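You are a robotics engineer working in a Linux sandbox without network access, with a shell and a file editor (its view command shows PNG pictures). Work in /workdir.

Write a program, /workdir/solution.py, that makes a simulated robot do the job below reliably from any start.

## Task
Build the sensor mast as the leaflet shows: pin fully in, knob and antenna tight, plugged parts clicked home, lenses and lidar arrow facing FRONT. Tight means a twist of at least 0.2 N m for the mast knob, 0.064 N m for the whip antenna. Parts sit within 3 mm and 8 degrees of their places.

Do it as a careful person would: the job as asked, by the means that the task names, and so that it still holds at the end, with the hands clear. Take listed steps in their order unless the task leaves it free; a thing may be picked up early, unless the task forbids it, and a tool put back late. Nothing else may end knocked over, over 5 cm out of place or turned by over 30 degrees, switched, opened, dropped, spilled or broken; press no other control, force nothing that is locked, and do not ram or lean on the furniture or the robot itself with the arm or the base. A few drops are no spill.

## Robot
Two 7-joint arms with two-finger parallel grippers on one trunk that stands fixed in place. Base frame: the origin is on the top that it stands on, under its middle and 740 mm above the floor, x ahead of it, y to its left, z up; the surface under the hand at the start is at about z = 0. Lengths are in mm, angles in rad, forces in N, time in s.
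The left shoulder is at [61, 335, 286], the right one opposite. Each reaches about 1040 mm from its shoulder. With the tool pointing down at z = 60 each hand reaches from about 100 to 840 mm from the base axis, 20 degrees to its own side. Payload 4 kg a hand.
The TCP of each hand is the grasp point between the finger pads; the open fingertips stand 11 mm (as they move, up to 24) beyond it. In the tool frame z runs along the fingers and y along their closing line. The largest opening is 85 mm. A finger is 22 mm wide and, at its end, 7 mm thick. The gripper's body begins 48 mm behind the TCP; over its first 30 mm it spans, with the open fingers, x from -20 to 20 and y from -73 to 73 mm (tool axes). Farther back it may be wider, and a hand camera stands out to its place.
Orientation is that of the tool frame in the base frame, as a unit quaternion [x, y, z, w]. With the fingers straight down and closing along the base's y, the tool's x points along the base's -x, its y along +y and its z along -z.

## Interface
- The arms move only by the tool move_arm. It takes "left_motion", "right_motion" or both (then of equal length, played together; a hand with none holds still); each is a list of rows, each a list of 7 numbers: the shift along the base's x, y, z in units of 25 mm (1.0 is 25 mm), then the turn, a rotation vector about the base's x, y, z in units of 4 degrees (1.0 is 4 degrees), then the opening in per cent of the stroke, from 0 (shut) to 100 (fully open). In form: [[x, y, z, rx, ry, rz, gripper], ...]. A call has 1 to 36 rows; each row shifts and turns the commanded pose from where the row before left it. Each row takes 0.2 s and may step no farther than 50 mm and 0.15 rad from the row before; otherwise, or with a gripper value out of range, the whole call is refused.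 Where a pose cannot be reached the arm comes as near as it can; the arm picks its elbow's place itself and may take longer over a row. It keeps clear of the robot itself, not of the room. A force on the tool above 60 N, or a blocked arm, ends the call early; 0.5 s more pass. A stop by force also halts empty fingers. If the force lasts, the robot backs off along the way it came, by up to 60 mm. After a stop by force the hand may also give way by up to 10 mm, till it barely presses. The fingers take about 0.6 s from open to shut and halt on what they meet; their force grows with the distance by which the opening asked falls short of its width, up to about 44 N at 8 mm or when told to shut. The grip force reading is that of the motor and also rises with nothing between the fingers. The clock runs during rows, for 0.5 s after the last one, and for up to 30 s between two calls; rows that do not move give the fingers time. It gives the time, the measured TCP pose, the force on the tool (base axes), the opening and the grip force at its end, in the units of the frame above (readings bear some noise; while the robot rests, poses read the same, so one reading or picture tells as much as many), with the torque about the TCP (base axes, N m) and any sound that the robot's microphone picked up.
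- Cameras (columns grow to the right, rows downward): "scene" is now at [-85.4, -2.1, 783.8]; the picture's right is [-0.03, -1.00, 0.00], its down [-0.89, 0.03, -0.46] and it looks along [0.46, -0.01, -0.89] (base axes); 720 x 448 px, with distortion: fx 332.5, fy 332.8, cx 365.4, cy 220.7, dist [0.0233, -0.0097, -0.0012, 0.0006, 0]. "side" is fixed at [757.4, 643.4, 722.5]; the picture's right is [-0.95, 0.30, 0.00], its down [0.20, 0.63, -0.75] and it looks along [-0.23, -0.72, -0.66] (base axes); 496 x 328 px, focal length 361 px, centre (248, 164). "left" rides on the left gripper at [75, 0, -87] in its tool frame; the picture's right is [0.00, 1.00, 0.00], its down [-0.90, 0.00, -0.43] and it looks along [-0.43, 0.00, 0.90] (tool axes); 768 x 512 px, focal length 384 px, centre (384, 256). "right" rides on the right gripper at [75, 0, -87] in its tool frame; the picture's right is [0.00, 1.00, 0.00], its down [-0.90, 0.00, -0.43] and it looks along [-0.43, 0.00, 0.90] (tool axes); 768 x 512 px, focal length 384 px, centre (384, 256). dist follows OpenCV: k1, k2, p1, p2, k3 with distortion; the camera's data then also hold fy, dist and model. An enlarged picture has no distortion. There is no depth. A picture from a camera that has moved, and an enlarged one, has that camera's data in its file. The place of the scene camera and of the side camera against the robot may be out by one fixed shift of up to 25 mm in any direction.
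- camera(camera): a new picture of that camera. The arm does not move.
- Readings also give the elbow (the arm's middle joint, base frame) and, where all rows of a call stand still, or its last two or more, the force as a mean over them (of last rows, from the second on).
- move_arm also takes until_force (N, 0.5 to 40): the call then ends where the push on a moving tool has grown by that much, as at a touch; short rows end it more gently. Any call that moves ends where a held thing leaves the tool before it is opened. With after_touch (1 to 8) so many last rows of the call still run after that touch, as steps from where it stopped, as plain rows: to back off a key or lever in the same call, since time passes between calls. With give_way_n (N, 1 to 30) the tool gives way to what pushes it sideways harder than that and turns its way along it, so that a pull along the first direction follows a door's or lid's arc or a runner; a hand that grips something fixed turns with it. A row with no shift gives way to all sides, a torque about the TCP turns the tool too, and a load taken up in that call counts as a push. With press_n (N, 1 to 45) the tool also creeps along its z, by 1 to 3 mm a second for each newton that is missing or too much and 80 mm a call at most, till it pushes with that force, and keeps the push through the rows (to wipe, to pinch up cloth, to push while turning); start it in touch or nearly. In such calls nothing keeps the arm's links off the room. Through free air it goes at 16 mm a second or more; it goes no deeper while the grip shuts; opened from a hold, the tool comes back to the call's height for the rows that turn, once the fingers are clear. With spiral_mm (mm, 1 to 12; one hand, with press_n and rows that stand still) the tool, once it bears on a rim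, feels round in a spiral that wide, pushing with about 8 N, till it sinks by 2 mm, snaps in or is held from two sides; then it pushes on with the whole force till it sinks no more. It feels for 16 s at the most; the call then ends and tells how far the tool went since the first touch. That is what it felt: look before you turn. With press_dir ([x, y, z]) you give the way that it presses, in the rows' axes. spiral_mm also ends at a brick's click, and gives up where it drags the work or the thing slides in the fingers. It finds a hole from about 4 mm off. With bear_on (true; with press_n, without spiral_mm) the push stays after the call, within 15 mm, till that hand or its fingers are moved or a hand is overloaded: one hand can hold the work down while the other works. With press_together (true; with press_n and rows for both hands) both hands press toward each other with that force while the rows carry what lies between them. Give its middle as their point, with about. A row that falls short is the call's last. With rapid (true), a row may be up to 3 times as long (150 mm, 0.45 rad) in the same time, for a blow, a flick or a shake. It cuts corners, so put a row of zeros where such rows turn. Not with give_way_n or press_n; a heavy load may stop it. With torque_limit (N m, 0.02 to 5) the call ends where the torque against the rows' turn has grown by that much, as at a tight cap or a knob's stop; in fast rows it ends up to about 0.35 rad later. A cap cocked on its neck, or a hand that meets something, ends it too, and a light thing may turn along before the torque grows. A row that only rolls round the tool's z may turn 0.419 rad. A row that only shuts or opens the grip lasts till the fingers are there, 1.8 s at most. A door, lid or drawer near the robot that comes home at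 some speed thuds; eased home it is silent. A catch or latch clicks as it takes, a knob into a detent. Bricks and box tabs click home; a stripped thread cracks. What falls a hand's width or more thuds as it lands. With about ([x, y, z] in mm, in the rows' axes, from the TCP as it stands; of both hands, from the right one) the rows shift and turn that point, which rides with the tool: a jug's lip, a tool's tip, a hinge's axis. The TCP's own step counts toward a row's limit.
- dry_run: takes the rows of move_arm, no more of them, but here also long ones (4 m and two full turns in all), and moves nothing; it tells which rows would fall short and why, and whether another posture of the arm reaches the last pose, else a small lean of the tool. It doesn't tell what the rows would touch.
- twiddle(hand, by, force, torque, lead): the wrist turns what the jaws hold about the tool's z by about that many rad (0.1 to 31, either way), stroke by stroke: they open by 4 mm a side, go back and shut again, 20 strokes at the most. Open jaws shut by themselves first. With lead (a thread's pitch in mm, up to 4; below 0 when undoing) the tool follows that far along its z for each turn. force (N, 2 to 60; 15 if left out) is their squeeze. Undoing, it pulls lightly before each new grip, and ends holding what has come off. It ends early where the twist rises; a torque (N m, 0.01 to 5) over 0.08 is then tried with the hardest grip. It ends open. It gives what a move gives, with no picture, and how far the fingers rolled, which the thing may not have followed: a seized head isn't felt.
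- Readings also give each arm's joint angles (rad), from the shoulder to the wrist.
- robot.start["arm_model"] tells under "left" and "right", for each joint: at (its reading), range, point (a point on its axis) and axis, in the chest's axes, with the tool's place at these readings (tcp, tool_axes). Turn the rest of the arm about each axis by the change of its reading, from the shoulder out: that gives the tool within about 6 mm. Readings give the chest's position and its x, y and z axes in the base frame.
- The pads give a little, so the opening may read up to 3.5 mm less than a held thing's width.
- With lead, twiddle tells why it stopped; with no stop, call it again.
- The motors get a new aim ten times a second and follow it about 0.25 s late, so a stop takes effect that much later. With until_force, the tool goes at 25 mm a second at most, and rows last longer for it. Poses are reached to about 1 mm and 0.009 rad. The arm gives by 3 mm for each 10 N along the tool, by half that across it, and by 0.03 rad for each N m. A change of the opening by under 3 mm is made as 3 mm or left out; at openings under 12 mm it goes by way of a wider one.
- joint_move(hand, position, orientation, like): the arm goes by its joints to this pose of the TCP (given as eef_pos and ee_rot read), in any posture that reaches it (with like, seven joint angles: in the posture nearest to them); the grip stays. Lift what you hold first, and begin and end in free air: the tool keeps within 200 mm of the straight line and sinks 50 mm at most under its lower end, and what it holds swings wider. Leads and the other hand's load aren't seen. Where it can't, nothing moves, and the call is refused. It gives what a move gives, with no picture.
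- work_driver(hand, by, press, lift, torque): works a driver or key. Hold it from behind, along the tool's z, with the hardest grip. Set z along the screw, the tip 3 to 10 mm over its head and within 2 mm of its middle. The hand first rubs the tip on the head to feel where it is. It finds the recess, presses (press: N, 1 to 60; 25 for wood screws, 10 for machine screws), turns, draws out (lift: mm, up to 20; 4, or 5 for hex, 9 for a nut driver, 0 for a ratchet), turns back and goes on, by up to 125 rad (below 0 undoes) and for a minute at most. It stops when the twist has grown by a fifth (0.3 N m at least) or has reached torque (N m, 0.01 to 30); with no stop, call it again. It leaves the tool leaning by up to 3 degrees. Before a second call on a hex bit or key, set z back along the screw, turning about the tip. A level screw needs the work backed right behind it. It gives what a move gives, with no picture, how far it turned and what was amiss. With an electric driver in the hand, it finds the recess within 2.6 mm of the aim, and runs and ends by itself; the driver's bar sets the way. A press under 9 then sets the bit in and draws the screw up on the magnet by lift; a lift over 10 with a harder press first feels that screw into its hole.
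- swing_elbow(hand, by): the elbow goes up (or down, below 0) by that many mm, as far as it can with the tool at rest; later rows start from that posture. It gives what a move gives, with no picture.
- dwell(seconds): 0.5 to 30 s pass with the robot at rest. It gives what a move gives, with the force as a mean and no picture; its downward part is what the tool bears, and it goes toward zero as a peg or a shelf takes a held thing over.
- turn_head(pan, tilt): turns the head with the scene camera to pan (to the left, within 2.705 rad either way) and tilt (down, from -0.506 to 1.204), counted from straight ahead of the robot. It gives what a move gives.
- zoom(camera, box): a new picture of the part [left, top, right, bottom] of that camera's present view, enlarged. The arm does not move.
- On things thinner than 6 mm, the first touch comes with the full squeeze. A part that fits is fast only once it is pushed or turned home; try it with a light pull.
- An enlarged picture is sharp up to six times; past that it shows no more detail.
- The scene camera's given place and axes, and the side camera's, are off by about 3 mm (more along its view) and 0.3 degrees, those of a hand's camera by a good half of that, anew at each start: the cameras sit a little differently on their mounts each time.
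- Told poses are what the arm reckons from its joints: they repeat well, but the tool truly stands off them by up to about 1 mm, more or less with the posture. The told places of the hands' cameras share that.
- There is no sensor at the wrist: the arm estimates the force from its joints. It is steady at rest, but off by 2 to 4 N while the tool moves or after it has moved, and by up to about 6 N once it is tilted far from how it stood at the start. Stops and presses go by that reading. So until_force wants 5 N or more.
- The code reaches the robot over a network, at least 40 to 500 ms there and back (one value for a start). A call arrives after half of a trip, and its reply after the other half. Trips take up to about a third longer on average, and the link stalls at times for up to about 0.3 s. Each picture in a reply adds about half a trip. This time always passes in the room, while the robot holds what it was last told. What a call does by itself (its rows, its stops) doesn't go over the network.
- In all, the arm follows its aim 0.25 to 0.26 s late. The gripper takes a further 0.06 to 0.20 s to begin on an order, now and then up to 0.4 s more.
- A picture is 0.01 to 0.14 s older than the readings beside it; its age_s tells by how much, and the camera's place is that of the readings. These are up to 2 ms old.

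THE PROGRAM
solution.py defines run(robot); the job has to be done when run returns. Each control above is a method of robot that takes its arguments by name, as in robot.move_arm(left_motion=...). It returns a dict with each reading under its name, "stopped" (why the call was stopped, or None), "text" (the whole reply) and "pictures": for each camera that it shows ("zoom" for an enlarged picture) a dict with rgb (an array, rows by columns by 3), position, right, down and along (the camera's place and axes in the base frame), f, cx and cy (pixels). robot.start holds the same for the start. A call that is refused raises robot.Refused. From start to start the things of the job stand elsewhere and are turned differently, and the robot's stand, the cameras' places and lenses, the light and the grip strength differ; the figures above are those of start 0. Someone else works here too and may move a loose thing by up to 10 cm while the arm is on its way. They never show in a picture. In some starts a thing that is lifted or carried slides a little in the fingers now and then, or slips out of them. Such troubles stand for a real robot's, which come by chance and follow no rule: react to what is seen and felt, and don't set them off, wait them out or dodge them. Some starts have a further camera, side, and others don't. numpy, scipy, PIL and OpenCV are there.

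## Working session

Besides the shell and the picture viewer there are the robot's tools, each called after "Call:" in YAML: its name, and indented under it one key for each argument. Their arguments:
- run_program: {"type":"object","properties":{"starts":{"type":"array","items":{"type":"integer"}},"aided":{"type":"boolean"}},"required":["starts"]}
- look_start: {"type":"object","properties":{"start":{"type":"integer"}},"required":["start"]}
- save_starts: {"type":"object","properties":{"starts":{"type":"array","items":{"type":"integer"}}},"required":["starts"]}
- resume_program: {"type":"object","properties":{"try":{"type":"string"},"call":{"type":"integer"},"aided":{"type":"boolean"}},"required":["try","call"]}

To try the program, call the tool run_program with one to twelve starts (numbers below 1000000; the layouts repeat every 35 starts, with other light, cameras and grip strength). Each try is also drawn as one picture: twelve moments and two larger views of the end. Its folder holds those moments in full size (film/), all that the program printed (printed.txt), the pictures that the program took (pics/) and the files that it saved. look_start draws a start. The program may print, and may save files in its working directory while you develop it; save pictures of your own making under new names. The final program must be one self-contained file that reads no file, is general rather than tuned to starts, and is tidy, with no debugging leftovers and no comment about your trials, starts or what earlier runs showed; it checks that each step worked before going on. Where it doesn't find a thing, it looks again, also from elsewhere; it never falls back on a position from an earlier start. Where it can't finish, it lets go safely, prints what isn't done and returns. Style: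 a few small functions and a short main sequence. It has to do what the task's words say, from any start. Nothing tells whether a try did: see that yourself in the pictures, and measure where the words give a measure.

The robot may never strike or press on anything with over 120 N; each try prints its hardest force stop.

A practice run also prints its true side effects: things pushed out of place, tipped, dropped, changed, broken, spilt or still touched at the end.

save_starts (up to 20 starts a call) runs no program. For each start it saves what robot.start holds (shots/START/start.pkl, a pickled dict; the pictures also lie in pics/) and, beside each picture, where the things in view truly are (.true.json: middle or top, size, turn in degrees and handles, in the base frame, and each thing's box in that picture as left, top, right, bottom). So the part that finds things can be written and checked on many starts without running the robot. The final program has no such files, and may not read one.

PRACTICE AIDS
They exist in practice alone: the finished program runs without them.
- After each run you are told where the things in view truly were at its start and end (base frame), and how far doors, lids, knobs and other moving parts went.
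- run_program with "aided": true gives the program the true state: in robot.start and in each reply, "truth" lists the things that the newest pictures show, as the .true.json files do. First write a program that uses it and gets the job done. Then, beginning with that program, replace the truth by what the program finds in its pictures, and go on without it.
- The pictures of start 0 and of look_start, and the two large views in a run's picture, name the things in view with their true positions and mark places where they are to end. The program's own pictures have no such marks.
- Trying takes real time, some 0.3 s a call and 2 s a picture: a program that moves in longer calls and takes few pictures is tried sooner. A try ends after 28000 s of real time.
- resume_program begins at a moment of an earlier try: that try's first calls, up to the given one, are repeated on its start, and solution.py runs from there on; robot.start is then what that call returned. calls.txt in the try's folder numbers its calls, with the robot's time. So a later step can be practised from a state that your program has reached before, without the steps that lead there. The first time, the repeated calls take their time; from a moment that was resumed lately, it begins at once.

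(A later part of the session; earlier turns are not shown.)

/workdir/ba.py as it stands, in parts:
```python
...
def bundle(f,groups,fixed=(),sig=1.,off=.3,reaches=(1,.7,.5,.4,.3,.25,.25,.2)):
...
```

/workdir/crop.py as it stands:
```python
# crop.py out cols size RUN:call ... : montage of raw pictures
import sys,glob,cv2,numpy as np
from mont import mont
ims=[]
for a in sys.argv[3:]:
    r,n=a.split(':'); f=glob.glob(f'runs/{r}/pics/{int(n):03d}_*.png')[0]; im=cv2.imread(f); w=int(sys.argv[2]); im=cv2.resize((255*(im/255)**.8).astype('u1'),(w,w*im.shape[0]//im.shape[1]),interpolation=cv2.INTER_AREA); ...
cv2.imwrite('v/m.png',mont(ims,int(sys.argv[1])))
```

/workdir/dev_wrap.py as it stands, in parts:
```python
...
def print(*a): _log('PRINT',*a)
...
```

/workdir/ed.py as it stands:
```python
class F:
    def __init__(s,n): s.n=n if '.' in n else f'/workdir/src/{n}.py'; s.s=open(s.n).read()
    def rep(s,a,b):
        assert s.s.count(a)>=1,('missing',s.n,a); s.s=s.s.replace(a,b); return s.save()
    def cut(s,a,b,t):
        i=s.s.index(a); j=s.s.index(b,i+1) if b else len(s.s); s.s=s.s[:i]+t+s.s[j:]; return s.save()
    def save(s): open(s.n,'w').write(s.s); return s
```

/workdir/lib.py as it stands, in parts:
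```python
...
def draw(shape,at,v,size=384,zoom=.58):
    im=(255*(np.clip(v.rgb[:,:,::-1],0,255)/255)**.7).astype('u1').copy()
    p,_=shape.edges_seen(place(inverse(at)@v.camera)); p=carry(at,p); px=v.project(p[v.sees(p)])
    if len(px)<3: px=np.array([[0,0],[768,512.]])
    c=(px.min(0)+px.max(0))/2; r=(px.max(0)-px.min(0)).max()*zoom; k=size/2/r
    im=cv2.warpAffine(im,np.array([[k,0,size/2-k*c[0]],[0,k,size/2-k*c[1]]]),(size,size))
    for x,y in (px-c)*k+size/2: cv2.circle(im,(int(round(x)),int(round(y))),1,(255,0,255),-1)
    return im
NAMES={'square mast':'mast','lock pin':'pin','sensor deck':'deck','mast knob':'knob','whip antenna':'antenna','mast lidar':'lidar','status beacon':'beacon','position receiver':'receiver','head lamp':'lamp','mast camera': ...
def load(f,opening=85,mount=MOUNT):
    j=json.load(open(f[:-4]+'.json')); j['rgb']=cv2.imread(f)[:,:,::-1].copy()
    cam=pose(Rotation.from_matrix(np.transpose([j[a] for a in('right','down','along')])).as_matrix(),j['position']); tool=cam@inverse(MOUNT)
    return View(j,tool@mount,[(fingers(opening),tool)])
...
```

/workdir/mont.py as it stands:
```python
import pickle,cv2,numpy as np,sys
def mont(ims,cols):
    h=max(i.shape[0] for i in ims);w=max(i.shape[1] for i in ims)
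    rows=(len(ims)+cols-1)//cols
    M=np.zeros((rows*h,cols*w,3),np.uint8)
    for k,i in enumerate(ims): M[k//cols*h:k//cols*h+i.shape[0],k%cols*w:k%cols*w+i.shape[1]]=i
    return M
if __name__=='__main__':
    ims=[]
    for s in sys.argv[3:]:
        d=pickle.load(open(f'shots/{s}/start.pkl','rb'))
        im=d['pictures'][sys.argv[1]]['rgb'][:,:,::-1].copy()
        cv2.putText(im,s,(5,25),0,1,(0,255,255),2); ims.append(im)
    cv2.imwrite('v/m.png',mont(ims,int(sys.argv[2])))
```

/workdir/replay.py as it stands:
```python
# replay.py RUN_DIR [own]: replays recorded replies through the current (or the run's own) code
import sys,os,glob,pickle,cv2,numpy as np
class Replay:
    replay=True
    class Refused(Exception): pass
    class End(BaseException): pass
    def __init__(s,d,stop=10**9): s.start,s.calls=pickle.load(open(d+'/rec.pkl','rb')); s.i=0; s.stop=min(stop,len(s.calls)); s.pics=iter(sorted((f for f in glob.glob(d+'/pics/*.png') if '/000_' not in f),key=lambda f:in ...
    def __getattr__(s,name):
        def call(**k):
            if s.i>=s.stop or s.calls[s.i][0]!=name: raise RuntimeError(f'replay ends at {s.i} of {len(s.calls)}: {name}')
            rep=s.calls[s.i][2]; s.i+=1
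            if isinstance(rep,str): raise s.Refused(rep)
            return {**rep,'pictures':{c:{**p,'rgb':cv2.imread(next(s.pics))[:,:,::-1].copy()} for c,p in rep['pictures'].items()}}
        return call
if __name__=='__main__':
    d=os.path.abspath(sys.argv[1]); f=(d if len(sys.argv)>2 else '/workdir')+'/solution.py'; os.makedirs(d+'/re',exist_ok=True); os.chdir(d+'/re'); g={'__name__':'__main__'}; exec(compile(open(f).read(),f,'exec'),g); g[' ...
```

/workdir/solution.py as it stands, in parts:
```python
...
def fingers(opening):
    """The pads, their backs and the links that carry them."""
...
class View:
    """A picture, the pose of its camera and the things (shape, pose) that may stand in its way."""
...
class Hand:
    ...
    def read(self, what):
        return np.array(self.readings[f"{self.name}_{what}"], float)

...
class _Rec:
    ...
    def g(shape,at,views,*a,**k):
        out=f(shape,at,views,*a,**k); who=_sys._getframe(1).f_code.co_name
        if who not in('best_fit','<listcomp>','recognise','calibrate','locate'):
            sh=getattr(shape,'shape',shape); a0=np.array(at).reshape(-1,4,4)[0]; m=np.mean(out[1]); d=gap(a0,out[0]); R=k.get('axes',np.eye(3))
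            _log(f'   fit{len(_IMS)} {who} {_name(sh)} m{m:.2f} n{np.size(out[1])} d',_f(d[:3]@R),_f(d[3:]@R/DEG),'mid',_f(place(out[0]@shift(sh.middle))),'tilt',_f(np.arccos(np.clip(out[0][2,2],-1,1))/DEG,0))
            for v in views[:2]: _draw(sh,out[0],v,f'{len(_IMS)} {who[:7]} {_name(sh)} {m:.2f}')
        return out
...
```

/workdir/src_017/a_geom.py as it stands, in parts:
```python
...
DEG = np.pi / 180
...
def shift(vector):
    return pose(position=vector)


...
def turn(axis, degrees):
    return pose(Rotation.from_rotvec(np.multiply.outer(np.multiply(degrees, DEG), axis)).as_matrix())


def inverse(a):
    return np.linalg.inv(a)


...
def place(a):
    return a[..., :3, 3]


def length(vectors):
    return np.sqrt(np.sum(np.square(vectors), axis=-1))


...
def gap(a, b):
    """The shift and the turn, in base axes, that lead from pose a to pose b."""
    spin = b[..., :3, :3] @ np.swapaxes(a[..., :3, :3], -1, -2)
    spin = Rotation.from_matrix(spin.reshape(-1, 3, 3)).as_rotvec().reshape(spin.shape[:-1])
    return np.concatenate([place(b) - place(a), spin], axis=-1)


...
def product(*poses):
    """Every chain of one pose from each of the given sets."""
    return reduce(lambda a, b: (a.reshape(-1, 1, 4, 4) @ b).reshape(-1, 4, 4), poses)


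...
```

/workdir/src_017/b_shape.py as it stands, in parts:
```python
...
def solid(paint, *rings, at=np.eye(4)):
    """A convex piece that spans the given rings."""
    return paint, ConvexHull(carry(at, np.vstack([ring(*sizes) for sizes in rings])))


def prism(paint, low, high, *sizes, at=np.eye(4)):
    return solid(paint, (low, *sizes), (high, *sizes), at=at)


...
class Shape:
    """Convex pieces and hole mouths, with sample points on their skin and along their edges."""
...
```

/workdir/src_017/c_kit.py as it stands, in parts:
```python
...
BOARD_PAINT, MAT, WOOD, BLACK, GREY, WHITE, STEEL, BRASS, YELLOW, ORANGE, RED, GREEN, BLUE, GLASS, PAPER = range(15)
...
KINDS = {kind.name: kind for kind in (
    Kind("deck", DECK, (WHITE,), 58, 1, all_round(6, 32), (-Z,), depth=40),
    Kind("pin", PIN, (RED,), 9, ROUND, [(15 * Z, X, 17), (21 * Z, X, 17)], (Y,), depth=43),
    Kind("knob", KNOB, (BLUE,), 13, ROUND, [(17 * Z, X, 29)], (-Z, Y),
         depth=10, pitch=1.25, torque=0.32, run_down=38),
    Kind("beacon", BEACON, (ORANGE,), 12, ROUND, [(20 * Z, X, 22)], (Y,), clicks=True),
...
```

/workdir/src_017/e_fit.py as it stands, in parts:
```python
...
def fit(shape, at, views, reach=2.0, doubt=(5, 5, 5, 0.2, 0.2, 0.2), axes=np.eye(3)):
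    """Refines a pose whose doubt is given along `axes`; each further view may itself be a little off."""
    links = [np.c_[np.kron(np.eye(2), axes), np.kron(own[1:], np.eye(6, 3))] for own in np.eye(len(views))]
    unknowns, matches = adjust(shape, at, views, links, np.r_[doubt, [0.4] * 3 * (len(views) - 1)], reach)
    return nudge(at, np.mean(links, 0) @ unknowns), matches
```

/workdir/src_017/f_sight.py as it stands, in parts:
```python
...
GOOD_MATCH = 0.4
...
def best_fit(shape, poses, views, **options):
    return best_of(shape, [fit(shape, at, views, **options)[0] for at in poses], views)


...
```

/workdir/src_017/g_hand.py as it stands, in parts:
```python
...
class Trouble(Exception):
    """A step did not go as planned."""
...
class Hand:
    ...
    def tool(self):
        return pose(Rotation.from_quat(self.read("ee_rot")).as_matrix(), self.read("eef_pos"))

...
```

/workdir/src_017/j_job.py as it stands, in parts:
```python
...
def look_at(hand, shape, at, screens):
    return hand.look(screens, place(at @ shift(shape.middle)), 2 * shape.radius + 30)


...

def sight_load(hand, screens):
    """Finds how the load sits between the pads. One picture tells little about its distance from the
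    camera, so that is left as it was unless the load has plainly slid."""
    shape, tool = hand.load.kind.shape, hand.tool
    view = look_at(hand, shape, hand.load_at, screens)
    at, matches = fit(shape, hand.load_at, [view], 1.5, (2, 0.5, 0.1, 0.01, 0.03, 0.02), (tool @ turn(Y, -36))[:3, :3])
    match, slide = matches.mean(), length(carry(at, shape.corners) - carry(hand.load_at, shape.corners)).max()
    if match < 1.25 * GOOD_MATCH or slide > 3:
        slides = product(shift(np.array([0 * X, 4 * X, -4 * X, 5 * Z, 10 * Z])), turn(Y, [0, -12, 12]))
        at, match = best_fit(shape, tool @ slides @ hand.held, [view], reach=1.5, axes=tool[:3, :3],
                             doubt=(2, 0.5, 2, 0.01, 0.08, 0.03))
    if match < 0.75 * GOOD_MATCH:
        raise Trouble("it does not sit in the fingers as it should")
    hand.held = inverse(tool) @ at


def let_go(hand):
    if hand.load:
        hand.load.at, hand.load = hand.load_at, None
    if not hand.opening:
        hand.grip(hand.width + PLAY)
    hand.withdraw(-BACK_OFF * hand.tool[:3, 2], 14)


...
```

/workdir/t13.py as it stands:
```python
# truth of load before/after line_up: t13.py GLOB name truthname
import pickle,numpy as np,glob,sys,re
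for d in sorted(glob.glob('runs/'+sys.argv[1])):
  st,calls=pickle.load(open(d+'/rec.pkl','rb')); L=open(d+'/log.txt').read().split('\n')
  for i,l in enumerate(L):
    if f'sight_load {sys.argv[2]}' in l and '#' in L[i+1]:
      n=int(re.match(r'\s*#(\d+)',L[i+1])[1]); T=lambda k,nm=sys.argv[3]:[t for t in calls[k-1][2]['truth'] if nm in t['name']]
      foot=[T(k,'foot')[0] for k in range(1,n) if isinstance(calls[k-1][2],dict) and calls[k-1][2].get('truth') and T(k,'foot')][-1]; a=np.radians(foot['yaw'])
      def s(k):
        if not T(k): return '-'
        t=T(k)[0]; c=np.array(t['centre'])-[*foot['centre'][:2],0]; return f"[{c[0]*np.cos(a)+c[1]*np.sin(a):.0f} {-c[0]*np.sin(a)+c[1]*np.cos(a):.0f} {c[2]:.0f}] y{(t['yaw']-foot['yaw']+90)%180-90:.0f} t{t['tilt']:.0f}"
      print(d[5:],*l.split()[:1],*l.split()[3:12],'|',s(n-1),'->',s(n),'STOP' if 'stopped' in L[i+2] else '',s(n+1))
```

View /workdir/v/m.png

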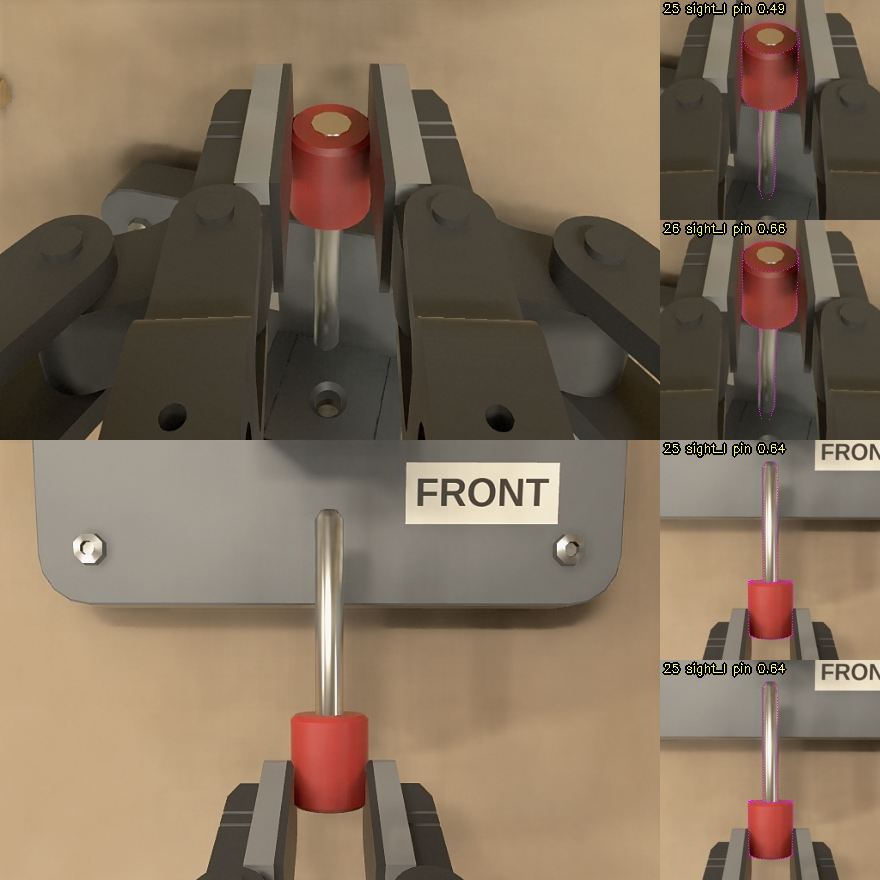

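```bash
cd /workdir; cat views.py; python3 - <<'E'
import json,glob
T=json.load(open(glob.glob('/workdir/shots/0/pics/*scene.true.json')[0]))
T=T if isinstance(T,list) else T.get('things',T)
for t in T: print(t['name'],t.get('size'),t.get('tilt'))
E
sed -n 1,60p ba.py | cut -c1-220; cat lib.py
```

```text
from lib import *
import replay
def views_of(d,want=lambda i,n:True):
    r=replay.Replay(glob.glob('runs/'+d)[0]); b=Bench(r); V=[]
    for h in b.hands: h.glide(Z); h.calibrate()
    while r.i<len(r.calls):
        n,k,_=r.calls[r.i]
        try: rep=getattr(r,n)()
        except r.Refused: continue
        if n not in('camera','zoom'): b.hands[0].readings.update(rep); continue
        if not want(r.i,n) or k['camera'] not in('left','right'): continue
        h=[h for h in b.hands if h.name==k['camera']][0]; p=list(rep['pictures'].values())[0]
        class Q:
            def camera(s,camera): return {'pictures':{camera:p}}
        h.robot=Q(); V.append((r.i,h.look()))
    T={t['name']:t for t in r.start['truth']}; t=T['mast foot']
    return V,over(*t['centre'][:2])@turn(Z,t['yaw'])
square mast [25.0, 25.0, 110.0] 0
lock pin [17.0, 17.0, 63.0] 90
sensor deck [212.0, 120.0, 30.0] 0
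mast lidar [48.0, 48.0, 50.0] 25
mast knob [29.0, 29.0, 24.0] 0
whip antenna [17.0, 17.0, 72.0] 0
mast camera [36.0, 39.0, 42.0] 33
mast camera [36.0, 39.0, 42.0] 90
head lamp [22.0, 25.0, 36.0] 90
head lamp [22.0, 25.0, 36.0] 100
position receiver [42.0, 42.0, 26.0] 5
status beacon [23.0, 23.0, 48.0] 91
mast foot [140.0, 120.0, 50.0] 0
mast kit board [720.0, 320.0, 29.0] 0
mast leaflet [420.0, 193.0, 265.0] 0
duster None None
# bundle adjustment of shape dimensions. groups = [(pose,[views])]
from lib import *
from scipy.spatial import cKDTree
import inspect as _i
def seen(S,T,v):
    p,a=S.edges_seen(place(inverse(T)@v.camera)); p,a=carry(T,p),a@T[:3,:3].T; k=v.sees(p); return p[k],a[k]
def resid(S,T,v,reach):
    points,along=seen(S,T,v); scale=v.scale(points.mean(0)); pixels=v.project(points)
    normal=unit(v.project(points+.1*along)-pixels)[:,::-1]*[1,-1]; spread=max(reach*scale,1.); offsets=np.arange(-int(2.5*spread)-2,int(2.5*spread)+3)
    xx,xy,yy=np.moveaxis(sample(v.slopes,pixels[:,None]+normal[:,None]*offsets[:,None]),2,0)
    e=xx*normal[:,:1]**2+2*xy*normal[:,:1]*normal[:,1:]+yy*normal[:,1:]**2; s=np.sqrt(np.maximum(4*e-3*(xx+yy),0)); b,p,a=s[:,:-2],s[:,1:-1],s[:,2:]
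    where=offsets[1:-1]+np.clip((a-b)/np.maximum(4*p-2*b-2*a,1e-9),-1,1); w=((p>b)&(p>=a))*p**3/(p**3+.022**3)*np.exp(-.5*(where/spread)**2); t=w.sum(1)
    miss=(w*where).sum(1)/(t+1e-9)/scale; pull=np.stack([np.sum((v.project(points+.1*x)-pixels)*normal,1) for x in(X,Y,Z)],1)*10/scale
    return points,along,pull,miss,t/(t+.15)/(.3+reach)**2,w.max(1)
def bundle(f,groups,fixed=(),sig=1.,off=.3,reaches=(1,.7,.5,.4,.3,.25,.25,.2)):
    P={k:v.default for k,v in _i.signature(f).parameters.items()}; P0=dict(P); K=[k for k in P if k not in fixed]
    G=[[T,vs,np.zeros((len(vs),3))] for T,vs in groups]
    for reach in reaches:
        S=f(**P); D=[f(**{**P,k:P[k]+.06}) for k in K]; trees=[cKDTree(np.c_[d.edges[:,0],6*np.abs(d.edges[:,1]),2*(d.edges[:,2]+d.edges[:,3])]) for d in D]
        n=len(K); N=n+sum(6+3*len(g[1]) for g in G); A=np.zeros((N,N)); b=np.zeros(N); A[:n,:n]=np.eye(n)/sig**2; b[:n]=[(P0[k]-P[k])/sig**2 for k in K]; o=n; ms=[]
        key=np.c_[S.edges[:,0],6*np.abs(S.edges[:,1]),2*(S.edges[:,2]+S.edges[:,3])]; own=cKDTree(S.edges[:,0]); moves=[]
        for d,t in zip(D,trees):
            q=d.edges[t.query(key)[1]]; m=q[:,0]-S.edges[:,0]; m-=q[:,1]*np.sum(m*q[:,1],1)[:,None]; m[length(m)>.13]=0; moves.append(m/.06)
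        for T,vs,dv in G:
            A[o:o+6,o:o+6]+=np.diag([.01]*3+[30]*3)
            for j,v in enumerate(vs):
                Tj=shift(dv[j])@T; pts,al,pull,miss,w,m=resid(S,Tj,v,reach); ms.append(m.mean()); J=np.zeros((len(pts),N)); idx=own.query(carry(inverse(Tj),pts))[1]
                for i,mv in enumerate(moves): J[:,i]=np.sum(mv[idx]@T[:3,:3].T*pull,1)
                s=slice(o+6+3*j,o+9+3*j); J[:,o:o+6]=np.c_[pull,np.cross(pts-place(Tj),pull)]; J[:,s]=pull
                A+=J.T@(J*w[:,None]); b+=J.T@(w*miss); A[s,s]+=np.eye(3)*10/off**2; b[s]-=dv[j]*10/off**2
            o+=6+3*len(vs)
        x=np.linalg.solve(A,b); o=n
        for i,k in enumerate(K): P[k]+=float(np.clip(x[i],-.6,.6))
        for g in G: g[0]=nudge(g[0],x[o:o+6]); g[2]+=x[o+6:o+6+3*len(g[1])].reshape(-1,3); o+=6+3*len(g[1])
    sd=np.sqrt(np.diag(np.linalg.inv(A)))
    print(f.__name__,len(G),' '.join(f'{k}={P[k]:.2f}'+(f'(±{s:.1f})' if s>.12 else '') for k,s in zip(K,sd)),f'| m {np.mean(ms):.2f} off {np.sqrt(np.mean(np.vstack([g[2] for g in G])**2)):.2f}',flush=True)
    return f(**P),G
def pg(paint,pz,pl,pc,*s,at=np.eye(4)): return solid(paint,(0,*s),(-pz,*s),(-pl,*np.subtract(s,pc)),at=at)
def pin(r=8.4,h=20,sr=2.9,sl=43,sz=39,tr=1.5): return Shape([prism(RED,0,h,r),solid(STEEL,(0,sr),(-sz,sr),(-sl,tr))],spacing=1)
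def mast(a=12.5,h=82,c=1,sr=3.9,hz=16,hr=3.3,hc=1,top=110): return Shape([solid(STEEL,(0,a-1,a-1),(1.5,a,a),(h-c,a,a),(h,a-c,a-c)),solid(STEEL,(h,sr),(top-1.5,sr),(top,3))],[mouth(turn(Z,s)@facing(-a,hz),hc,hr) for s in(
def foot(a=70,b=60,r=12,h=23,s=18.7,top=61,m=12.7,c=2,hz=40.5,hr=3.4,hc=1.5,lx=36,ly=-34,la=18,lb=7):
    return Shape([prism(GREY,11,h,a,b,r),prism(GREY,h,top,s,s),prism(WHITE,h,h+.1,la,lb,at=over(lx,ly))],[mouth(over(0,0,top),c,m,m),mouth(facing(-s,hz),hc,hr)],2)
def deck(a=106,b=60,cy=12,r=12,t=8,hr=16,hh=12,cx=82,cyy=-29,ca=10.2,cb=4.2,lx=40,ly=-31,la=5.2,lb=4.2,rx=-74,ry=40,ra=7.2,rb=7.2,bx=52,by=28,br=5.2,dx=14,dy=45,d1=4.2,d2=2.7,ax=88,ay=52,nh=3,nr=6,sh=11.5,sr=2.9,c=1,hole
    return Shape([prism(WHITE,-t,0,a,b,r,at=over(0,cy)),prism(WHITE,0,hh,hr),prism(GREY,-18,-t,18,18),prism(BRASS,0,nh,nr,at=over(ax,ay)),prism(STEEL,nh,sh,sr,at=over(ax,ay))],
      [mouth(over(k*cx,cyy),c,ca,cb) for k in(1,-1)]+[mouth(over(k*lx,ly),c,la,lb) for k in(1,-1)]+[mouth(over(rx,ry),c,ra,rb),mouth(over(bx,by),c,br),mouth(over(-dx,dy),c,d1),mouth(over(dx,dy),c,d2),mouth(over(0,0,hh),c
def knob(r=8.5,h=11,r1=14.3,h1=24,hr=4.2): return Shape([prism(BRASS,0,h,r),prism(BLUE,h,h1,r1)],[mouth(over(0,0,h1),0,hr)],1)
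def antenna(r=8.2,h=12,r1=8.2,h1=36,h2=42,r2=4.3,r3=3.4,h3=70,top=72): return Shape([prism(BRASS,0,h,r),solid(BLACK,(h,r1),(h1,r1),(h2,r2)),solid(BLACK,(h2,r2),(h3,r3),(top,2))],spacing=1)
def lidar(r=23.9,h=17,r1=22.4,h1=38,r2=23.1,h2=42,top=43,p1=4,p2=2.5,ax=9,ay=5,at_=16):
    return Shape([prism(GREY,0,h,r),prism(BLACK,h,h1,r1),solid(GREY,(h1,r2),(h2,r2),(top,17)),peg(STEEL,p1,at=over(-14,0)),peg(STEEL,p2,at=over(14,0)),(WHITE,ConvexHull([[x,y,z] for x,y in((-ax,ay),(ax,ay),(0,-at_)) for 
def beacon(pr=4.9,pz=5.3,pl=7,pc=1.2,br=11.2,bh=12,r1=10.9,z1=31,r2=8.8,z2=37,r3=4.5,z3=41): return Shape([pg(BLACK,pz,pl,pc,pr),prism(BLACK,0,bh,br),solid(ORANGE,(bh,r1),(z1,r1),(z2,r2),(z3,r3))],spacing=1)
def receiver(a=20.9,r=9,h=15,b=16.9,r2=9,h2=19): return Shape([peg(BLACK,7,7),prism(GREEN,0,h,a,a,r),prism(GREEN,h,h2,b,b,r2)],spacing=1.5)
def lamp(hx=11,hy=10,h=29,r=3,px=5,py=4,pl=7,pc=1.2,pz=5.3,lr=8.8,ll=5,lz=16.3,oy=0): return Shape([pg(BLACK,pz,pl,pc,px,py,at=over(0,oy)),prism(YELLOW,0,h,hx,hy,r),prism(STEEL,0,ll,lr,at=facing(-hy,lz))],spacing=1)
def camera(hx=18,hy=13,h=35,r=4,px=10,py=4,pl=7,pc=1.2,pz=5.3,lr=10,ll=12,lz=19.5,gr=7.6,s0=7.5,s1=9,sr=10.7,oy=0):
    return Shape([pg(BLACK,pz,pl,pc,px,py,at=over(0,oy)),prism(BLACK,0,h,hx,hy,r),prism(BLACK,0,ll,lr,at=facing(-hy,lz)),prism(STEEL,s0,s1,sr,at=facing(-hy,lz)),prism(GLASS,ll,ll+.1,gr,at=facing(-hy,lz)),prism(BLACK,6,29
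@lru_cache
def mount_of(d,h):
    fs=sorted(glob.glob(f'{d}/pics/*_{h}.png'))[:2]; vs=[]
    for f in fs: j=json.load(open(f[:-4]+'.json')); j['rgb']=cv2.imread(f)[:,:,::-1].copy(); vs.append(View(j,MOUNT))
    S=Shape(pads(85.2)); return inverse(max([fit(S,g,vs,1.5,(3,3,3,1e-4,1e-4,1e-4)) for g in shift(2.5*np.vstack([0*X,np.eye(3),-np.eye(3)]))],key=lambda r:r[1].mean())[0])@MOUNT
def cal(f,opening=85):
import glob,os,pickle,json,sys,time
for _f in sorted(glob.glob('/workdir/src/*.py')): exec(compile(open(_f).read(),_f,'exec'))
from mont import mont
np.set_printoptions(precision=2,suppress=True,linewidth=200)
def draw(shape,at,v,size=384,zoom=.58):
    im=(255*(np.clip(v.rgb[:,:,::-1],0,255)/255)**.7).astype('u1').copy()
    p,_=shape.edges_seen(place(inverse(at)@v.camera)); p=carry(at,p); px=v.project(p[v.sees(p)])
    if len(px)<3: px=np.array([[0,0],[768,512.]])
    c=(px.min(0)+px.max(0))/2; r=(px.max(0)-px.min(0)).max()*zoom; k=size/2/r
    im=cv2.warpAffine(im,np.array([[k,0,size/2-k*c[0]],[0,k,size/2-k*c[1]]]),(size,size))
    for x,y in (px-c)*k+size/2: cv2.circle(im,(int(round(x)),int(round(y))),1,(255,0,255),-1)
    return im
NAMES={'square mast':'mast','lock pin':'pin','sensor deck':'deck','mast knob':'knob','whip antenna':'antenna','mast lidar':'lidar','status beacon':'beacon','position receiver':'receiver','head lamp':'lamp','mast camera':'camera'}
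def load(f,opening=85,mount=MOUNT):
    j=json.load(open(f[:-4]+'.json')); j['rgb']=cv2.imread(f)[:,:,::-1].copy()
    cam=pose(Rotation.from_matrix(np.transpose([j[a] for a in('right','down','along')])).as_matrix(),j['position']); tool=cam@inverse(MOUNT)
    return View(j,tool@mount,[(fingers(opening),tool)])
def truth_of(s):
    out={}
    for f in glob.glob(f'/workdir/shots/{s%35}/pics/*.true.json'):
        t=json.load(open(f))
        for x in (t if isinstance(t,list) else t['things']): out[(x['name'],tuple(x['centre']))]=x
    return list(out.values())
def label(im,t):
    cv2.putText(im,t,(3,14),0,.45,(0,0,0),3); cv2.putText(im,t,(3,14),0,.45,(0,255,255),1); return im
```

```bash
cd /workdir; cat > grab.py <<'E'
# grab.py RUNGLOB : replays runs with their own code, saving (who,kind,at,views,extra) of recognise/pick/sight_load/check_seated to RUN/grab.pkl
import sys,os,glob,pickle,numpy as np,cv2,replay
for d in sorted(glob.glob('/workdir/runs/'+sys.argv[1])):
    if os.path.exists(d+'/grab.pkl'): continue
    open(d+'/grab.pkl','wb').close(); os.makedirs(d+'/re',exist_ok=True); os.chdir(d+'/re'); g={'__name__':'__main__'}; exec(compile(open(d+'/solution.py').read(),'s','exec'),g); R=replay.Replay(d); out=[]
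    def pack(v):
        return dict(png=cv2.imencode('.png',v.rgb)[1],f=v.focal,c=v.centre+.5,camera=v.camera,screens=[(g['_name'](s) if g['_name'](s)!='?' else round(v.hand.width),a) for s,a in v.screens])
    def truth(): return next(c[2]['truth'] for c in R.calls[R.i-1::-1] if isinstance(c[2],dict) and c[2].get('truth')) if 'truth' in R.start else []
    def wrap(f):
        def h(shape,at,views,*a,**k):
            o=f(shape,at,views,*a,**k); fr=sys._getframe(1); who=fr.f_code.co_name
            if who in('inspect','pick','sight_load','check_seated','sight_host') and not(who=='sight_load' and np.ndim(at)==3):
                out.append(dict(who=who,name=g['_name'](getattr(shape,'shape',shape)),at=at,out=o[0],views=[pack(v) for v in views],call=R.i,truth=truth(),tool=views[-1].hand.tool))
            return o
        return h
    for n in('fit','best_fit','recognise'): g[n]=wrap(g[n])
    g['run'](R); pickle.dump(out,open(d+'/grab.pkl','wb')); print(d,R.i,len(R.calls),flush=True)
E
cat >> lib.py <<'E'
def unpack(p):
    return View(dict(rgb=cv2.imdecode(p['png'],1),f=p['f'],cx=p['c'][0],cy=p['c'][1]),p['camera'],[(globals()[s.upper()] if isinstance(s,str) else fingers(s),a) for s,a in p['screens']])
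def grabs(pat,who=None,name=None):
    for f in sorted(glob.glob(f'/workdir/runs/{pat}/grab.pkl')):
        if os.path.getsize(f):
            for r in pickle.load(open(f,'rb')):
                if who in(None,r['who']) and name in(None,r['name']): yield {**r,'run':f.split('/')[-2],'views':[unpack(p) for p in r['views']]}
E
export OMP_NUM_THREADS=1; time (timeout 570 python3 grab.py '017_*' & sleep 3; timeout 560 python3 grab.py '017_*'; wait)
```

```text
/workdir/runs/017_start1 468 468
/workdir/runs/017_start13 425 425
/workdir/runs/017_start20 404 404
/workdir/runs/017_start27 437 437
/workdir/runs/017_start34 430 430
/workdir/runs/017_start31 464 464
/workdir/runs/017_start4 494 494
/workdir/runs/017_start8 240 240
real	8m29.960s
user	15m36.649s
sys	0m5.609s
```

```bash
cd /workdir; sed -n '1,/^def pg/p' ba.py > ba0.py; cat > ba2.py <<'E'
from ba0 import *
def pin(r=8.2,h=19.8,c=.9,cz=.9,sr=2.7,sl=42.8,tz=2,tr=1.6,dot=4.2): return Shape([solid(RED,(0,r-c),(cz,r),(h-cz,r),(h,r-c)),solid(STEEL,(0,sr),(tz-sl,sr),(-sl,tr)),prism(STEEL,h,h+.5,dot)],spacing=1)
G=[(r['out'],r['views']) for r in grabs('017_*','inspect','pin')]; H=[(r['at'],r['views']) for r in grabs('017_*','pick','pin')]
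G=[(a,v+w) for (a,v),(_,w) in zip(G,H)]
S,GG=bundle(pin,G)
cv2.imwrite('v/m.png',mont([draw(S,shift(g[2][j])@g[0],g[1][j],420) for g in GG[::5] for j in range(3)],3))
E
python3 ba2.py
```

```text
pin 10 r=8.36 h=19.94 c=0.94 cz=0.86 sr=2.46 sl=43.21 tz=2.18(±0.1) tr=1.40 dot=3.85 | m 0.62 off 0.13
```

View /workdir/v/m.png

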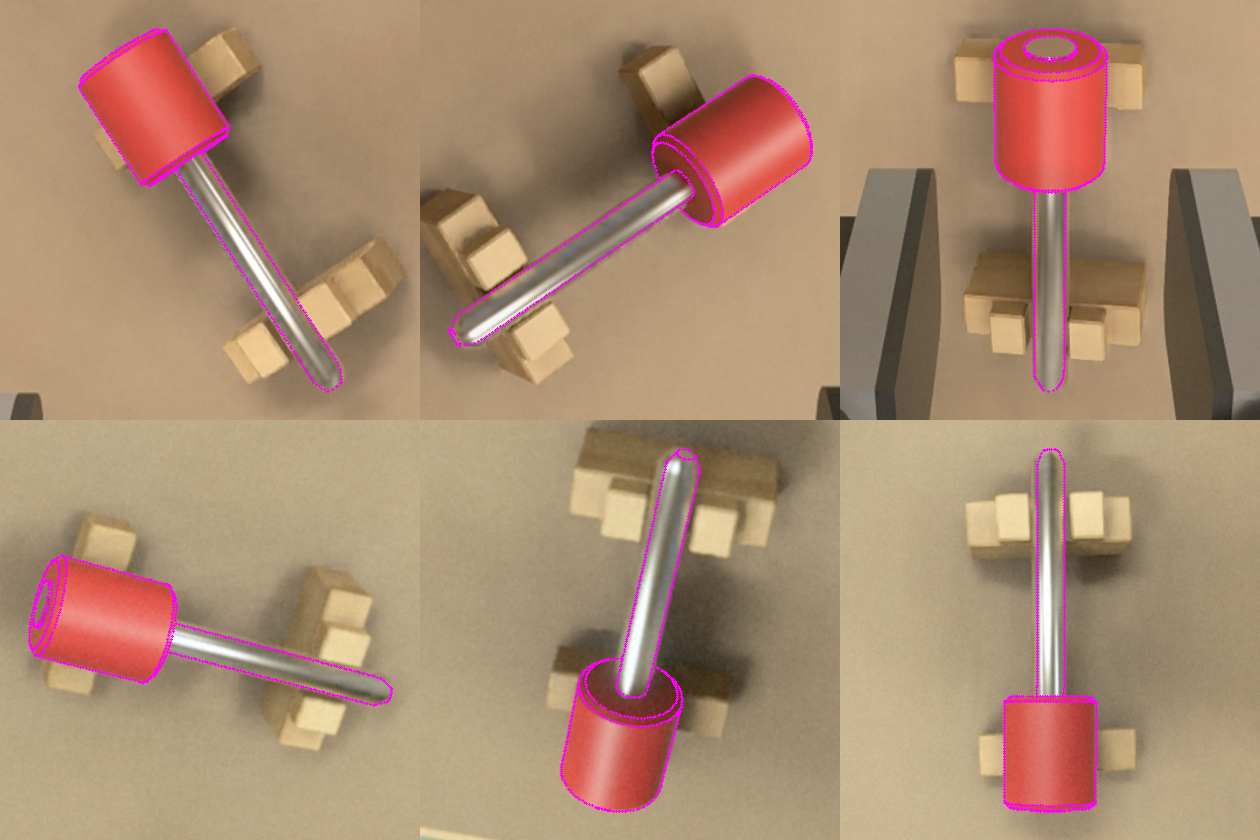

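```bash
cd /workdir; python3 - <<'E'
from ed import F
F('c_kit').rep("PIN = Shape([prism(RED, 0, 19.7, 8.2), solid(STEEL, (0, 2.6), (-39, 2.6), (-43.3, 1.7))], spacing=2)",
"""PIN = Shape([solid(RED, (0, 7.5), (0.9, 8.4), (19.1, 8.4), (20, 7.5)), prism(STEEL, 20, 20.2, 3.9),
             solid(STEEL, (0, 2.7), (-41, 2.7), (-43, 1.5))], spacing=2)""")
E
cat > t14.py <<'E'
from lib import *
R=sorted(grabs('017_*','sight_load',sys.argv[1] if len(sys.argv)>1 else None),key=lambda r:r['name'])
f=lambda a:' '.join(f'{x:5.1f}' for x in a); inv={v:k for k,v in NAMES.items()}
for r in R:
    shape=KINDS[r['name']].shape; tool=r['tool']; a0=r['at']; v=r['views']; ax=(tool@turn(Y,-36))[:3,:3]; mid=shift(shape.middle)
    tl=lambda a:np.arccos(np.clip(a[2,2],-1,1))/DEG
    a1,m1=fit(shape,a0,v,1.5,(2,.5,.1,.002,.002,.02),ax); a2,m2=fit(shape,a0,v,1.5,(2,.5,.1,.01,.03,.02),ax)
    slides = product(shift(np.array([0 * X, 4 * X, -4 * X, 5 * Z, 10 * Z])), turn(Y, [0, -12, 12]))
    a3,m3=best_fit(shape,tool@slides@inverse(tool)@a0,v,reach=1.5,axes=tool[:3,:3],doubt=(2,.5,2,.01,.08,.03))
    T=min([t for t in r['truth'] if t['name']==inv[r['name']]] or [dict(centre=[0,0,0],tilt=-1)],key=lambda t:length(t['centre']-place(a0@mid)))
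    print(r['run'][9:].rjust(2),r['name'][:4].ljust(4),f'm {m1.mean():.2f} {m2.mean():.2f} {m3:.2f} tilt true {T["tilt"]:3.0f}',f([tl(a)-T['tilt'] for a in(a0,a1,a2,a3)]),' dz',f([(a@mid)[2,3]-T['centre'][2] for a in(a0,a1,a2,a3)]),' d1',f(gap(a0@mid,a1@mid)[:2]*0+(gap(a0@mid,a1@mid)[:3]@ax)[:2]))
E
OMP_NUM_THREADS=1 python3 t14.py > v/t14.txt; grep pin v/t14.txt; python3 - <<'E'
import numpy as np,collections
D=collections.defaultdict(list)
for l in open('/workdir/v/t14.txt'):
    w=l.split(); x=[float(a) for a in w[2:] if a[-1].isdigit() and a!='d1']; D[w[1]].append(x)
    if w[1]!='pin' and (x[0]<.55 or abs(x[4])>2.5 or abs(x[8])>2 or x[2]>1.15*x[0]): print(l.rstrip())
np.set_printoptions(precision=2,suppress=True,linewidth=200)
for k,v in D.items(): v=np.array(v); print(k,len(v),'m',v[:,:3].mean(0),'tilt rms',np.sqrt((v[:,4:8]**2).mean(0)),'dz mean',v[:,8:12].mean(0),'sd',v[:,8:12].std(0))
E
```

```text
 1 pin  m 0.65 0.64 0.64 tilt true  89   0.7   0.5   0.2   0.2  dz   0.0   0.1   0.0  -0.1  d1  -0.4   0.4
 1 pin  m 0.60 0.62 0.69 tilt true  92  -2.0  -1.9   1.0   0.5  dz  -3.2  -3.6  -2.5  -1.2  d1   0.6  -0.2
 1 pin  m 0.51 0.52 0.63 tilt true  84   5.7   5.6   3.0   1.2  dz  -2.1  -2.1  -2.7  -1.3  d1  -0.1   0.1
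 1 pin  m 0.45 0.46 0.59 tilt true  87   2.7   2.7   1.6   0.4  dz  -2.5  -2.3  -2.7  -0.1  d1  -0.3  -0.1
 1 pin  m 0.45 0.46 0.61 tilt true  84   6.2   6.1   3.6   0.5  dz  -2.4  -2.4  -3.0  -1.1  d1  -0.1   0.2
13 pin  m 0.74 0.73 0.79 tilt true  90   0.0   0.0   0.3   1.0  dz  -0.7  -0.5  -0.4   0.9  d1  -0.3  -0.0
20 pin  m 0.63 0.65 0.66 tilt true  90   0.0   0.3   0.9   1.2  dz  -0.1   0.2   0.3  -0.2  d1  -0.3  -0.3
27 pin  m 0.69 0.69 0.70 tilt true  89   0.5   0.5   0.8   0.7  dz  -0.6  -0.2  -0.1   0.2  d1  -0.6  -0.3
31 pin  m 0.66 0.66 0.67 tilt true  90  -0.1  -0.1  -0.2   0.1  dz   0.1   0.1   0.1   0.1  d1  -0.0   0.2
34 pin  m 0.65 0.65 0.67 tilt true  89   0.5   0.5   0.9   0.8  dz  -0.6  -0.6  -0.5  -0.0  d1  -0.0  -0.3
 4 pin  m 0.64 0.66 0.67 tilt true  90   0.2   0.4   0.9   0.9  dz  -0.3  -0.1   0.1   0.1  d1  -0.2  -0.4
 4 pin  m 0.54 0.57 0.68 tilt true  87   3.0   2.8   1.9   0.7  dz  -1.8  -1.6  -1.8   0.4  d1  -0.5   0.2
 4 pin  m 0.51 0.54 0.67 tilt true  86   3.9   3.7   2.2   0.9  dz  -2.8  -2.7  -3.1  -0.7  d1  -0.5   0.4
 4 pin  m 0.52 0.57 0.68 tilt true  87   3.3   3.2   2.0   0.7  dz  -3.2  -2.9  -3.3  -0.8  d1  -0.6   0.0
 4 pin  m 0.50 0.54 0.67 tilt true  84   6.1   6.0   2.1   0.8  dz  -1.9  -1.9  -2.8  -0.9  d1  -0.2   0.3
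 4 pin  m 0.65 0.70 0.72 tilt true  92  -1.8  -1.8  -0.1  -0.1  dz  -0.2  -0.6  -0.0  -0.3  d1   0.5  -0.1
 4 pin  m 0.60 0.70 0.72 tilt true  88   2.2   2.1   0.8   1.0  dz   0.2   0.5   0.1  -0.4  d1  -0.5   0.1
 8 pin  m 0.67 0.68 0.70 tilt true  90  -0.4  -0.3   0.4   0.3  dz  -0.2  -0.3  -0.1   0.5  d1   0.1  -0.0
 1 came m 0.16 0.16 0.43 tilt true  12 -11.7 -11.7 -11.4  -7.8  dz  19.6  19.7  19.7  14.7  d1   1.1   0.2
13 came m 0.54 0.60 0.75 tilt true   2  -0.5  -0.7  -0.3  -0.2  dz   2.1   1.9   1.8  -0.0  d1   0.3  -0.2
 8 deck m 0.27 0.38 0.74 tilt true   1  -0.6  -0.3   3.7   0.2  dz   7.4   6.6   6.5  -0.7  d1   1.7  -0.1
 1 lamp m 0.50 0.53 0.80 tilt true  87   3.0   3.0   0.4  -0.4  dz   3.1   2.5   3.1  -0.8  d1   1.3   0.2
13 lamp m 0.62 0.63 0.75 tilt true  90  -0.2  -0.2   0.1  -0.8  dz   0.7   0.7   0.6  -2.1  d1  -0.1   0.1
13 lamp m 0.65 0.61 0.80 tilt true   2  -0.5  -0.1  -0.2  -0.4  dz  -1.4  -1.1  -1.1  -1.3  d1  -0.4   0.0
20 lamp m 0.55 0.58 0.78 tilt true  90   0.0  -0.1   0.2  -0.4  dz   0.8   0.8   0.8  -2.2  d1  -0.2   0.1
31 lamp m 0.60 0.68 0.81 tilt true  90  -0.1  -0.0   0.1  -0.3  dz  -1.5  -1.6  -1.7  -3.9  d1   0.0   0.2
31 lamp m 0.61 0.67 0.79 tilt true   2   0.0   0.5  -0.1  -0.3  dz   1.5   0.8   0.7   0.6  d1   0.7  -0.3
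31 lamp m 0.64 0.63 0.84 tilt true  90   0.0  -0.0   0.2  -0.4  dz   0.2   0.1   0.0  -1.8  d1  -0.0  -0.1
34 lamp m 0.60 0.62 0.74 tilt true   1   0.4   1.5   1.4   1.2  dz   0.0  -0.1  -0.2  -0.3  d1   0.1  -0.4
ante 7 m [0.65 0.67 0.67] tilt rms [0.33 0.32 0.47 0.63] dz mean [ 0.1   0.14  0.26 -0.11] sd [0.48 0.42 0.43 0.55]
beac 8 m [0.74 0.75 0.77] tilt rms [0.76 0.44 0.31 0.54] dz mean [0.19 0.33 0.26 0.24] sd [0.65 0.61 0.6  0.64]
came 16 m [0.66 0.67 0.7 ] tilt rms [2.94 2.94 2.86 1.97] dz mean [0.96 0.99 0.99 0.25] sd [4.89 4.9  4.9  3.8 ]
deck 8 m [0.67 0.69 0.74] tilt rms [0.28 0.26 1.35 0.35] dz mean [ 0.34  0.3   0.26 -0.64] sd [2.71 2.44 2.42 0.56]
knob 8 m [0.69 0.7  0.71] tilt rms [0.29 0.33 0.72 1.05] dz mean [0.58 0.6  0.49 0.34] sd [0.75 0.58 0.57 0.75]
lamp 27 m [0.7  0.71 0.78] tilt rms [0.74 0.8  0.66 0.61] dz mean [ 0.21  0.    0.01 -0.54] sd [1.01 0.86 0.95 1.13]
lida 7 m [0.79 0.8  0.82] tilt rms [0.39 0.41 0.52 0.54] dz mean [0.64 0.53 0.57 0.4 ] sd [0.41 0.44 0.41 0.53]
mast 9 m [0.66 0.68 0.7 ] tilt rms [0.65 0.4  0.41 0.45] dz mean [-0.56 -0.6  -0.6  -1.13] sd [0.61 0.59 0.69 0.51]
pin 18 m [0.59 0.61 0.68] tilt rms [3.02 2.94 1.61 0.75] dz mean [-1.24 -1.16 -1.24 -0.27] sd [1.19 1.23 1.38 0.6 ]
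rece 7 m [0.8  0.8  0.81] tilt rms [0.38 0.35 0.37 0.31] dz mean [ 0.03 -0.06 -0.06 -0.27] sd [0.43 0.4  0.4  0.25]
```

```bash
cd /workdir; grep -B7 -A22 "sight_load camera m0.1" runs/017_start1/log.txt | cut -c1-170; python3 - <<'E'
from lib import *
inv={v:k for k,v in NAMES.items()}
for r in grabs('017_*','sight_load'):
    s=KINDS[r['name']].shape; p=place(r['at']@shift(s.middle)); T=min([t for t in r['truth'] if t['name']==inv[r['name']]],key=lambda t:length(t['centre']-p))
    if length(T['centre']-p)>3 and r['name']!='pin': print(r['run'],r['call'],r['name'],'slide world',T['centre']-p,'tool',(T['centre']-p)@r['tool'][:3,:3],'down in tool',-r['tool'][2,:3])
E
```

```text
  #414 t1212 r move_ [12.5 2.5 -15.4]  p [718.3 183.1 64.5] F [-1 -0 -0] w 43.6  
  #415 t1215 r move_ [22.1 4.5 -26.8] {'until_force': 14} p [741.0 186.6 37.2] F [-1 -1 1] w 43.6  
  #416 t1217 r move_ [0.0 0.0 0.0]  p [741.1 186.9 38.1] F [-1 -0 1] w 36.1  {'M': [-1.31, -0.16, 1.04]}
  #417 t1220 r move_ [0.0 0.0 45.0] {'until_force': 20} p [741.4 186.5 82.8] F [-1 2 -3] w 36.1  
  #418 t1223 r joint   p [696.4 -21.2 183.5] F [1 0 -0] w 36.1  
  #419 t1225 r joint   p [652.5 -230.4 183.5] F [-2 3 1] w 36.1  
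  #420 t1228 r joint   p [608.6 -438.5 93.8] F [0 3 -2] w 36.1  
   fit151 sight_load camera m0.16 n170 d [0.6 -0.9 0.1] [-0.2 -0.3 0.1] mid [611.0 -441.1 76.7] tilt [1]
   fit152 sight_load camera m0.43 n1 d [-7.6 -0.1 0.6] [-0.1 -4.4 0.3] mid [607.4 -437.1 71.7] tilt [4]
  #422 t1232 r move_ [2.0 -2.1 -27.6] {'until_force': 9} p [610.9 -440.1 66.7] F [-0 2 2] w 36.1  
  #423 t1234 r move_ [0.0 0.0 -20.0] {'until_force': 7} p [610.5 -440.0 66.6] F [0 1 1] w 36.1 stopped in row 5 (right hand): touch 
  #424 t1236 r move_ [0.0 0.0 0.0]  p [610.4 -440.9 66.8] F [0 1 -1] w 44.9  {'M': [0.42, 0.58, -0.49]}
  #425 t1238 r move_ [-27.2 27.3 39.3]  p [583.4 -412.7 105.8] F [-0 2 -0] w 44.9  
  #426 t1240 r joint   p [583.2 -413.3 152.5] F [-1 2 -2] w 44.9  
  #427 t1242 r joint   p [553.6 -369.8 152.4] F [-1 0 -2] w 44.9  
  #429 t1248 r joint   p [613.0 -473.2 180.5] F [0 2 2] w 44.9  
   fit153 settle camera m0.81 n435 d [-0.0 0.0 0.0] [0.0 -0.0 -0.0] mid [611.0 -439.8 25.7] tilt [33]
   fit155 inspect camera m0.81 n1 d [4.9 -4.3 -13.0] [-23.4 -23.4 0.1] mid [611.0 -439.8 25.7] tilt [33]
PLAN camera cost 3.5 right  w 36.0 tilts 7 41 tip [0 -0 19] cpu 0.6
  #431 t1252 r move_ [0.0 0.0 0.0]  p [612.9 -473.1 180.5] F [1 2 2] w 44.9  {'M': [0.53, 2.46, 1.73]}
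  #432 t1256 r joint   p [618.4 -447.1 102.5] F [0 2 0] w 44.9  
   fit157 pick camera m0.83 n177 d [-0.5 0.3 0.0] [-0.0 -0.0 0.0] mid [610.5 -439.6 25.7] tilt [33]
  #434 t1258 r move_ [-1.5 1.3 -11.4]  p [617.0 -446.0 92.0] F [-1 0 3] w 44.9  
  #435 t1260 r move_ [-3.0 2.9 -34.8] {'until_force': 14} p [614.5 -443.5 56.2] F [1 3 2] w 44.9  
  #436 t1262 r move_ [0.0 0.0 0.0]  p [614.7 -443.5 57.0] F [1 3 2] w 36.1  {'M': [1.06, 2.97, 2.27]}
  #437 t1265 r move_ [0.0 0.0 45.0] {'until_force': 20} p [614.4 -443.2 101.9] F [0 0 1] w 36.1  
  #438 t1269 r joint   p [609.2 -362.6 180.7] F [1 2 1] w 36.1  
  #439 t1274 r joint   p [604.1 -282.8 180.5] F [0 -0 -1] w 36.1  
   fit158 sight_host deck m0.74 n115 d [-0.2 0.9 0.1] [-0.1 0.2 -0.3] mid [579.0 -200.0 111.3] tilt [1]
   fit159 sight_load camera m0.74 n179 d [0.0 -0.1 0.1] [-0.4 0.1 0.0] mid [626.6 -282.8 158.1] tilt [1]
017_start1 349 lamp slide world [ 0.13 -0.24 -3.1 ] tool [-0.46 -0.26  3.07] down in tool [-0.17 -0.    0.98]
017_start1 421 camera slide world [  0.59   0.27 -19.62] tool [-12.5   -0.57  15.13] down in tool [-0.65  0.    0.76]
017_start8 85 deck slide world [-0.03 -0.14 -7.39] tool [-1.22  0.11  7.28] down in tool [-0.17 -0.    0.99]
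```

```bash
cd /workdir; python3 - <<'E'
from ed import F
j=F('j_job')
j.cut('def sight_load(','def let_go(','''def sight_load(hand, screens):
    """Finds how the load sits between the pads, where it may have sagged and swung."""
    shape, tool = hand.load.kind.shape, hand.tool
    sags = shift(np.outer(np.arange(0, 25, 4), -tool[2, :3] * [1, 0, 1]))
    at, match = best_fit(shape, product(tool, sags, turn(Y, [0, -12, 12]), hand.held),
                         [look_at(hand, shape, hand.load_at, screens)],
                         reach=1.5, doubt=(2, 0.5, 2, 0.01, 0.08, 0.03), axes=tool[:3, :3])
    if match < GOOD_MATCH:
        raise Trouble("it does not sit in the fingers as it should")
    hand.held = inverse(tool) @ at


''')
j.rep("2 * shape.radius + 30)","2 * shape.radius + 36)")
E
cat > t15.py <<'E'
from lib import *
ims=[]
for r in sorted(grabs('017_*','sight_load'),key=lambda r:r['name']):
    if r['name'] not in sys.argv[1:]: continue
    shape=KINDS[r['name']].shape; tool=r['tool']; a0=r['at']; v=r['views']
    sags = shift(np.outer(np.arange(0, 25, 4), -tool[2, :3] * [1, 0, 1]))
    a,m=best_fit(shape,product(tool,sags,turn(Y,[0,-12,12]),inverse(tool)@a0),v,reach=1.5,axes=tool[:3,:3],doubt=(2,.5,2,.01,.08,.03))
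    d=place(a)-place(a0)
    if length(d)>1.5: print(r['run'],r['name'],f'{m:.2f}',d,'upright' if a[2,2]>.9 else ''); ims.append(draw(shape,a,v[0],300))
cv2.imwrite('v/m.png',mont(ims[:12],4))
E
OMP_NUM_THREADS=1 python3 t15.py lamp camera
```

```text
017_start1 camera 0.49 [  3.22  -3.22 -22.8 ] upright
017_start13 camera 0.75 [-0.14  0.22 -2.11] upright
017_start1 lamp 0.79 [ 0.27  0.32 -4.39] 
017_start13 lamp 0.75 [-0.99 -1.13 -2.84] 
017_start13 lamp 0.79 [ 0.04 -2.24  0.15] upright
017_start13 lamp 0.80 [-0.1  -1.15 -1.76] upright
017_start20 lamp 0.78 [ 1.22 -1.12 -2.85] 
017_start31 lamp 0.80 [ 0.16 -0.58 -2.14] 
017_start31 lamp 0.80 [-1.51 -1.31 -0.8 ] 
017_start31 lamp 0.84 [-1.04  0.94 -1.95] 
017_start34 lamp 0.72 [-0.23  0.61 -4.17] 
017_start4 lamp 0.80 [-0.15 -6.16 -2.99] upright
```

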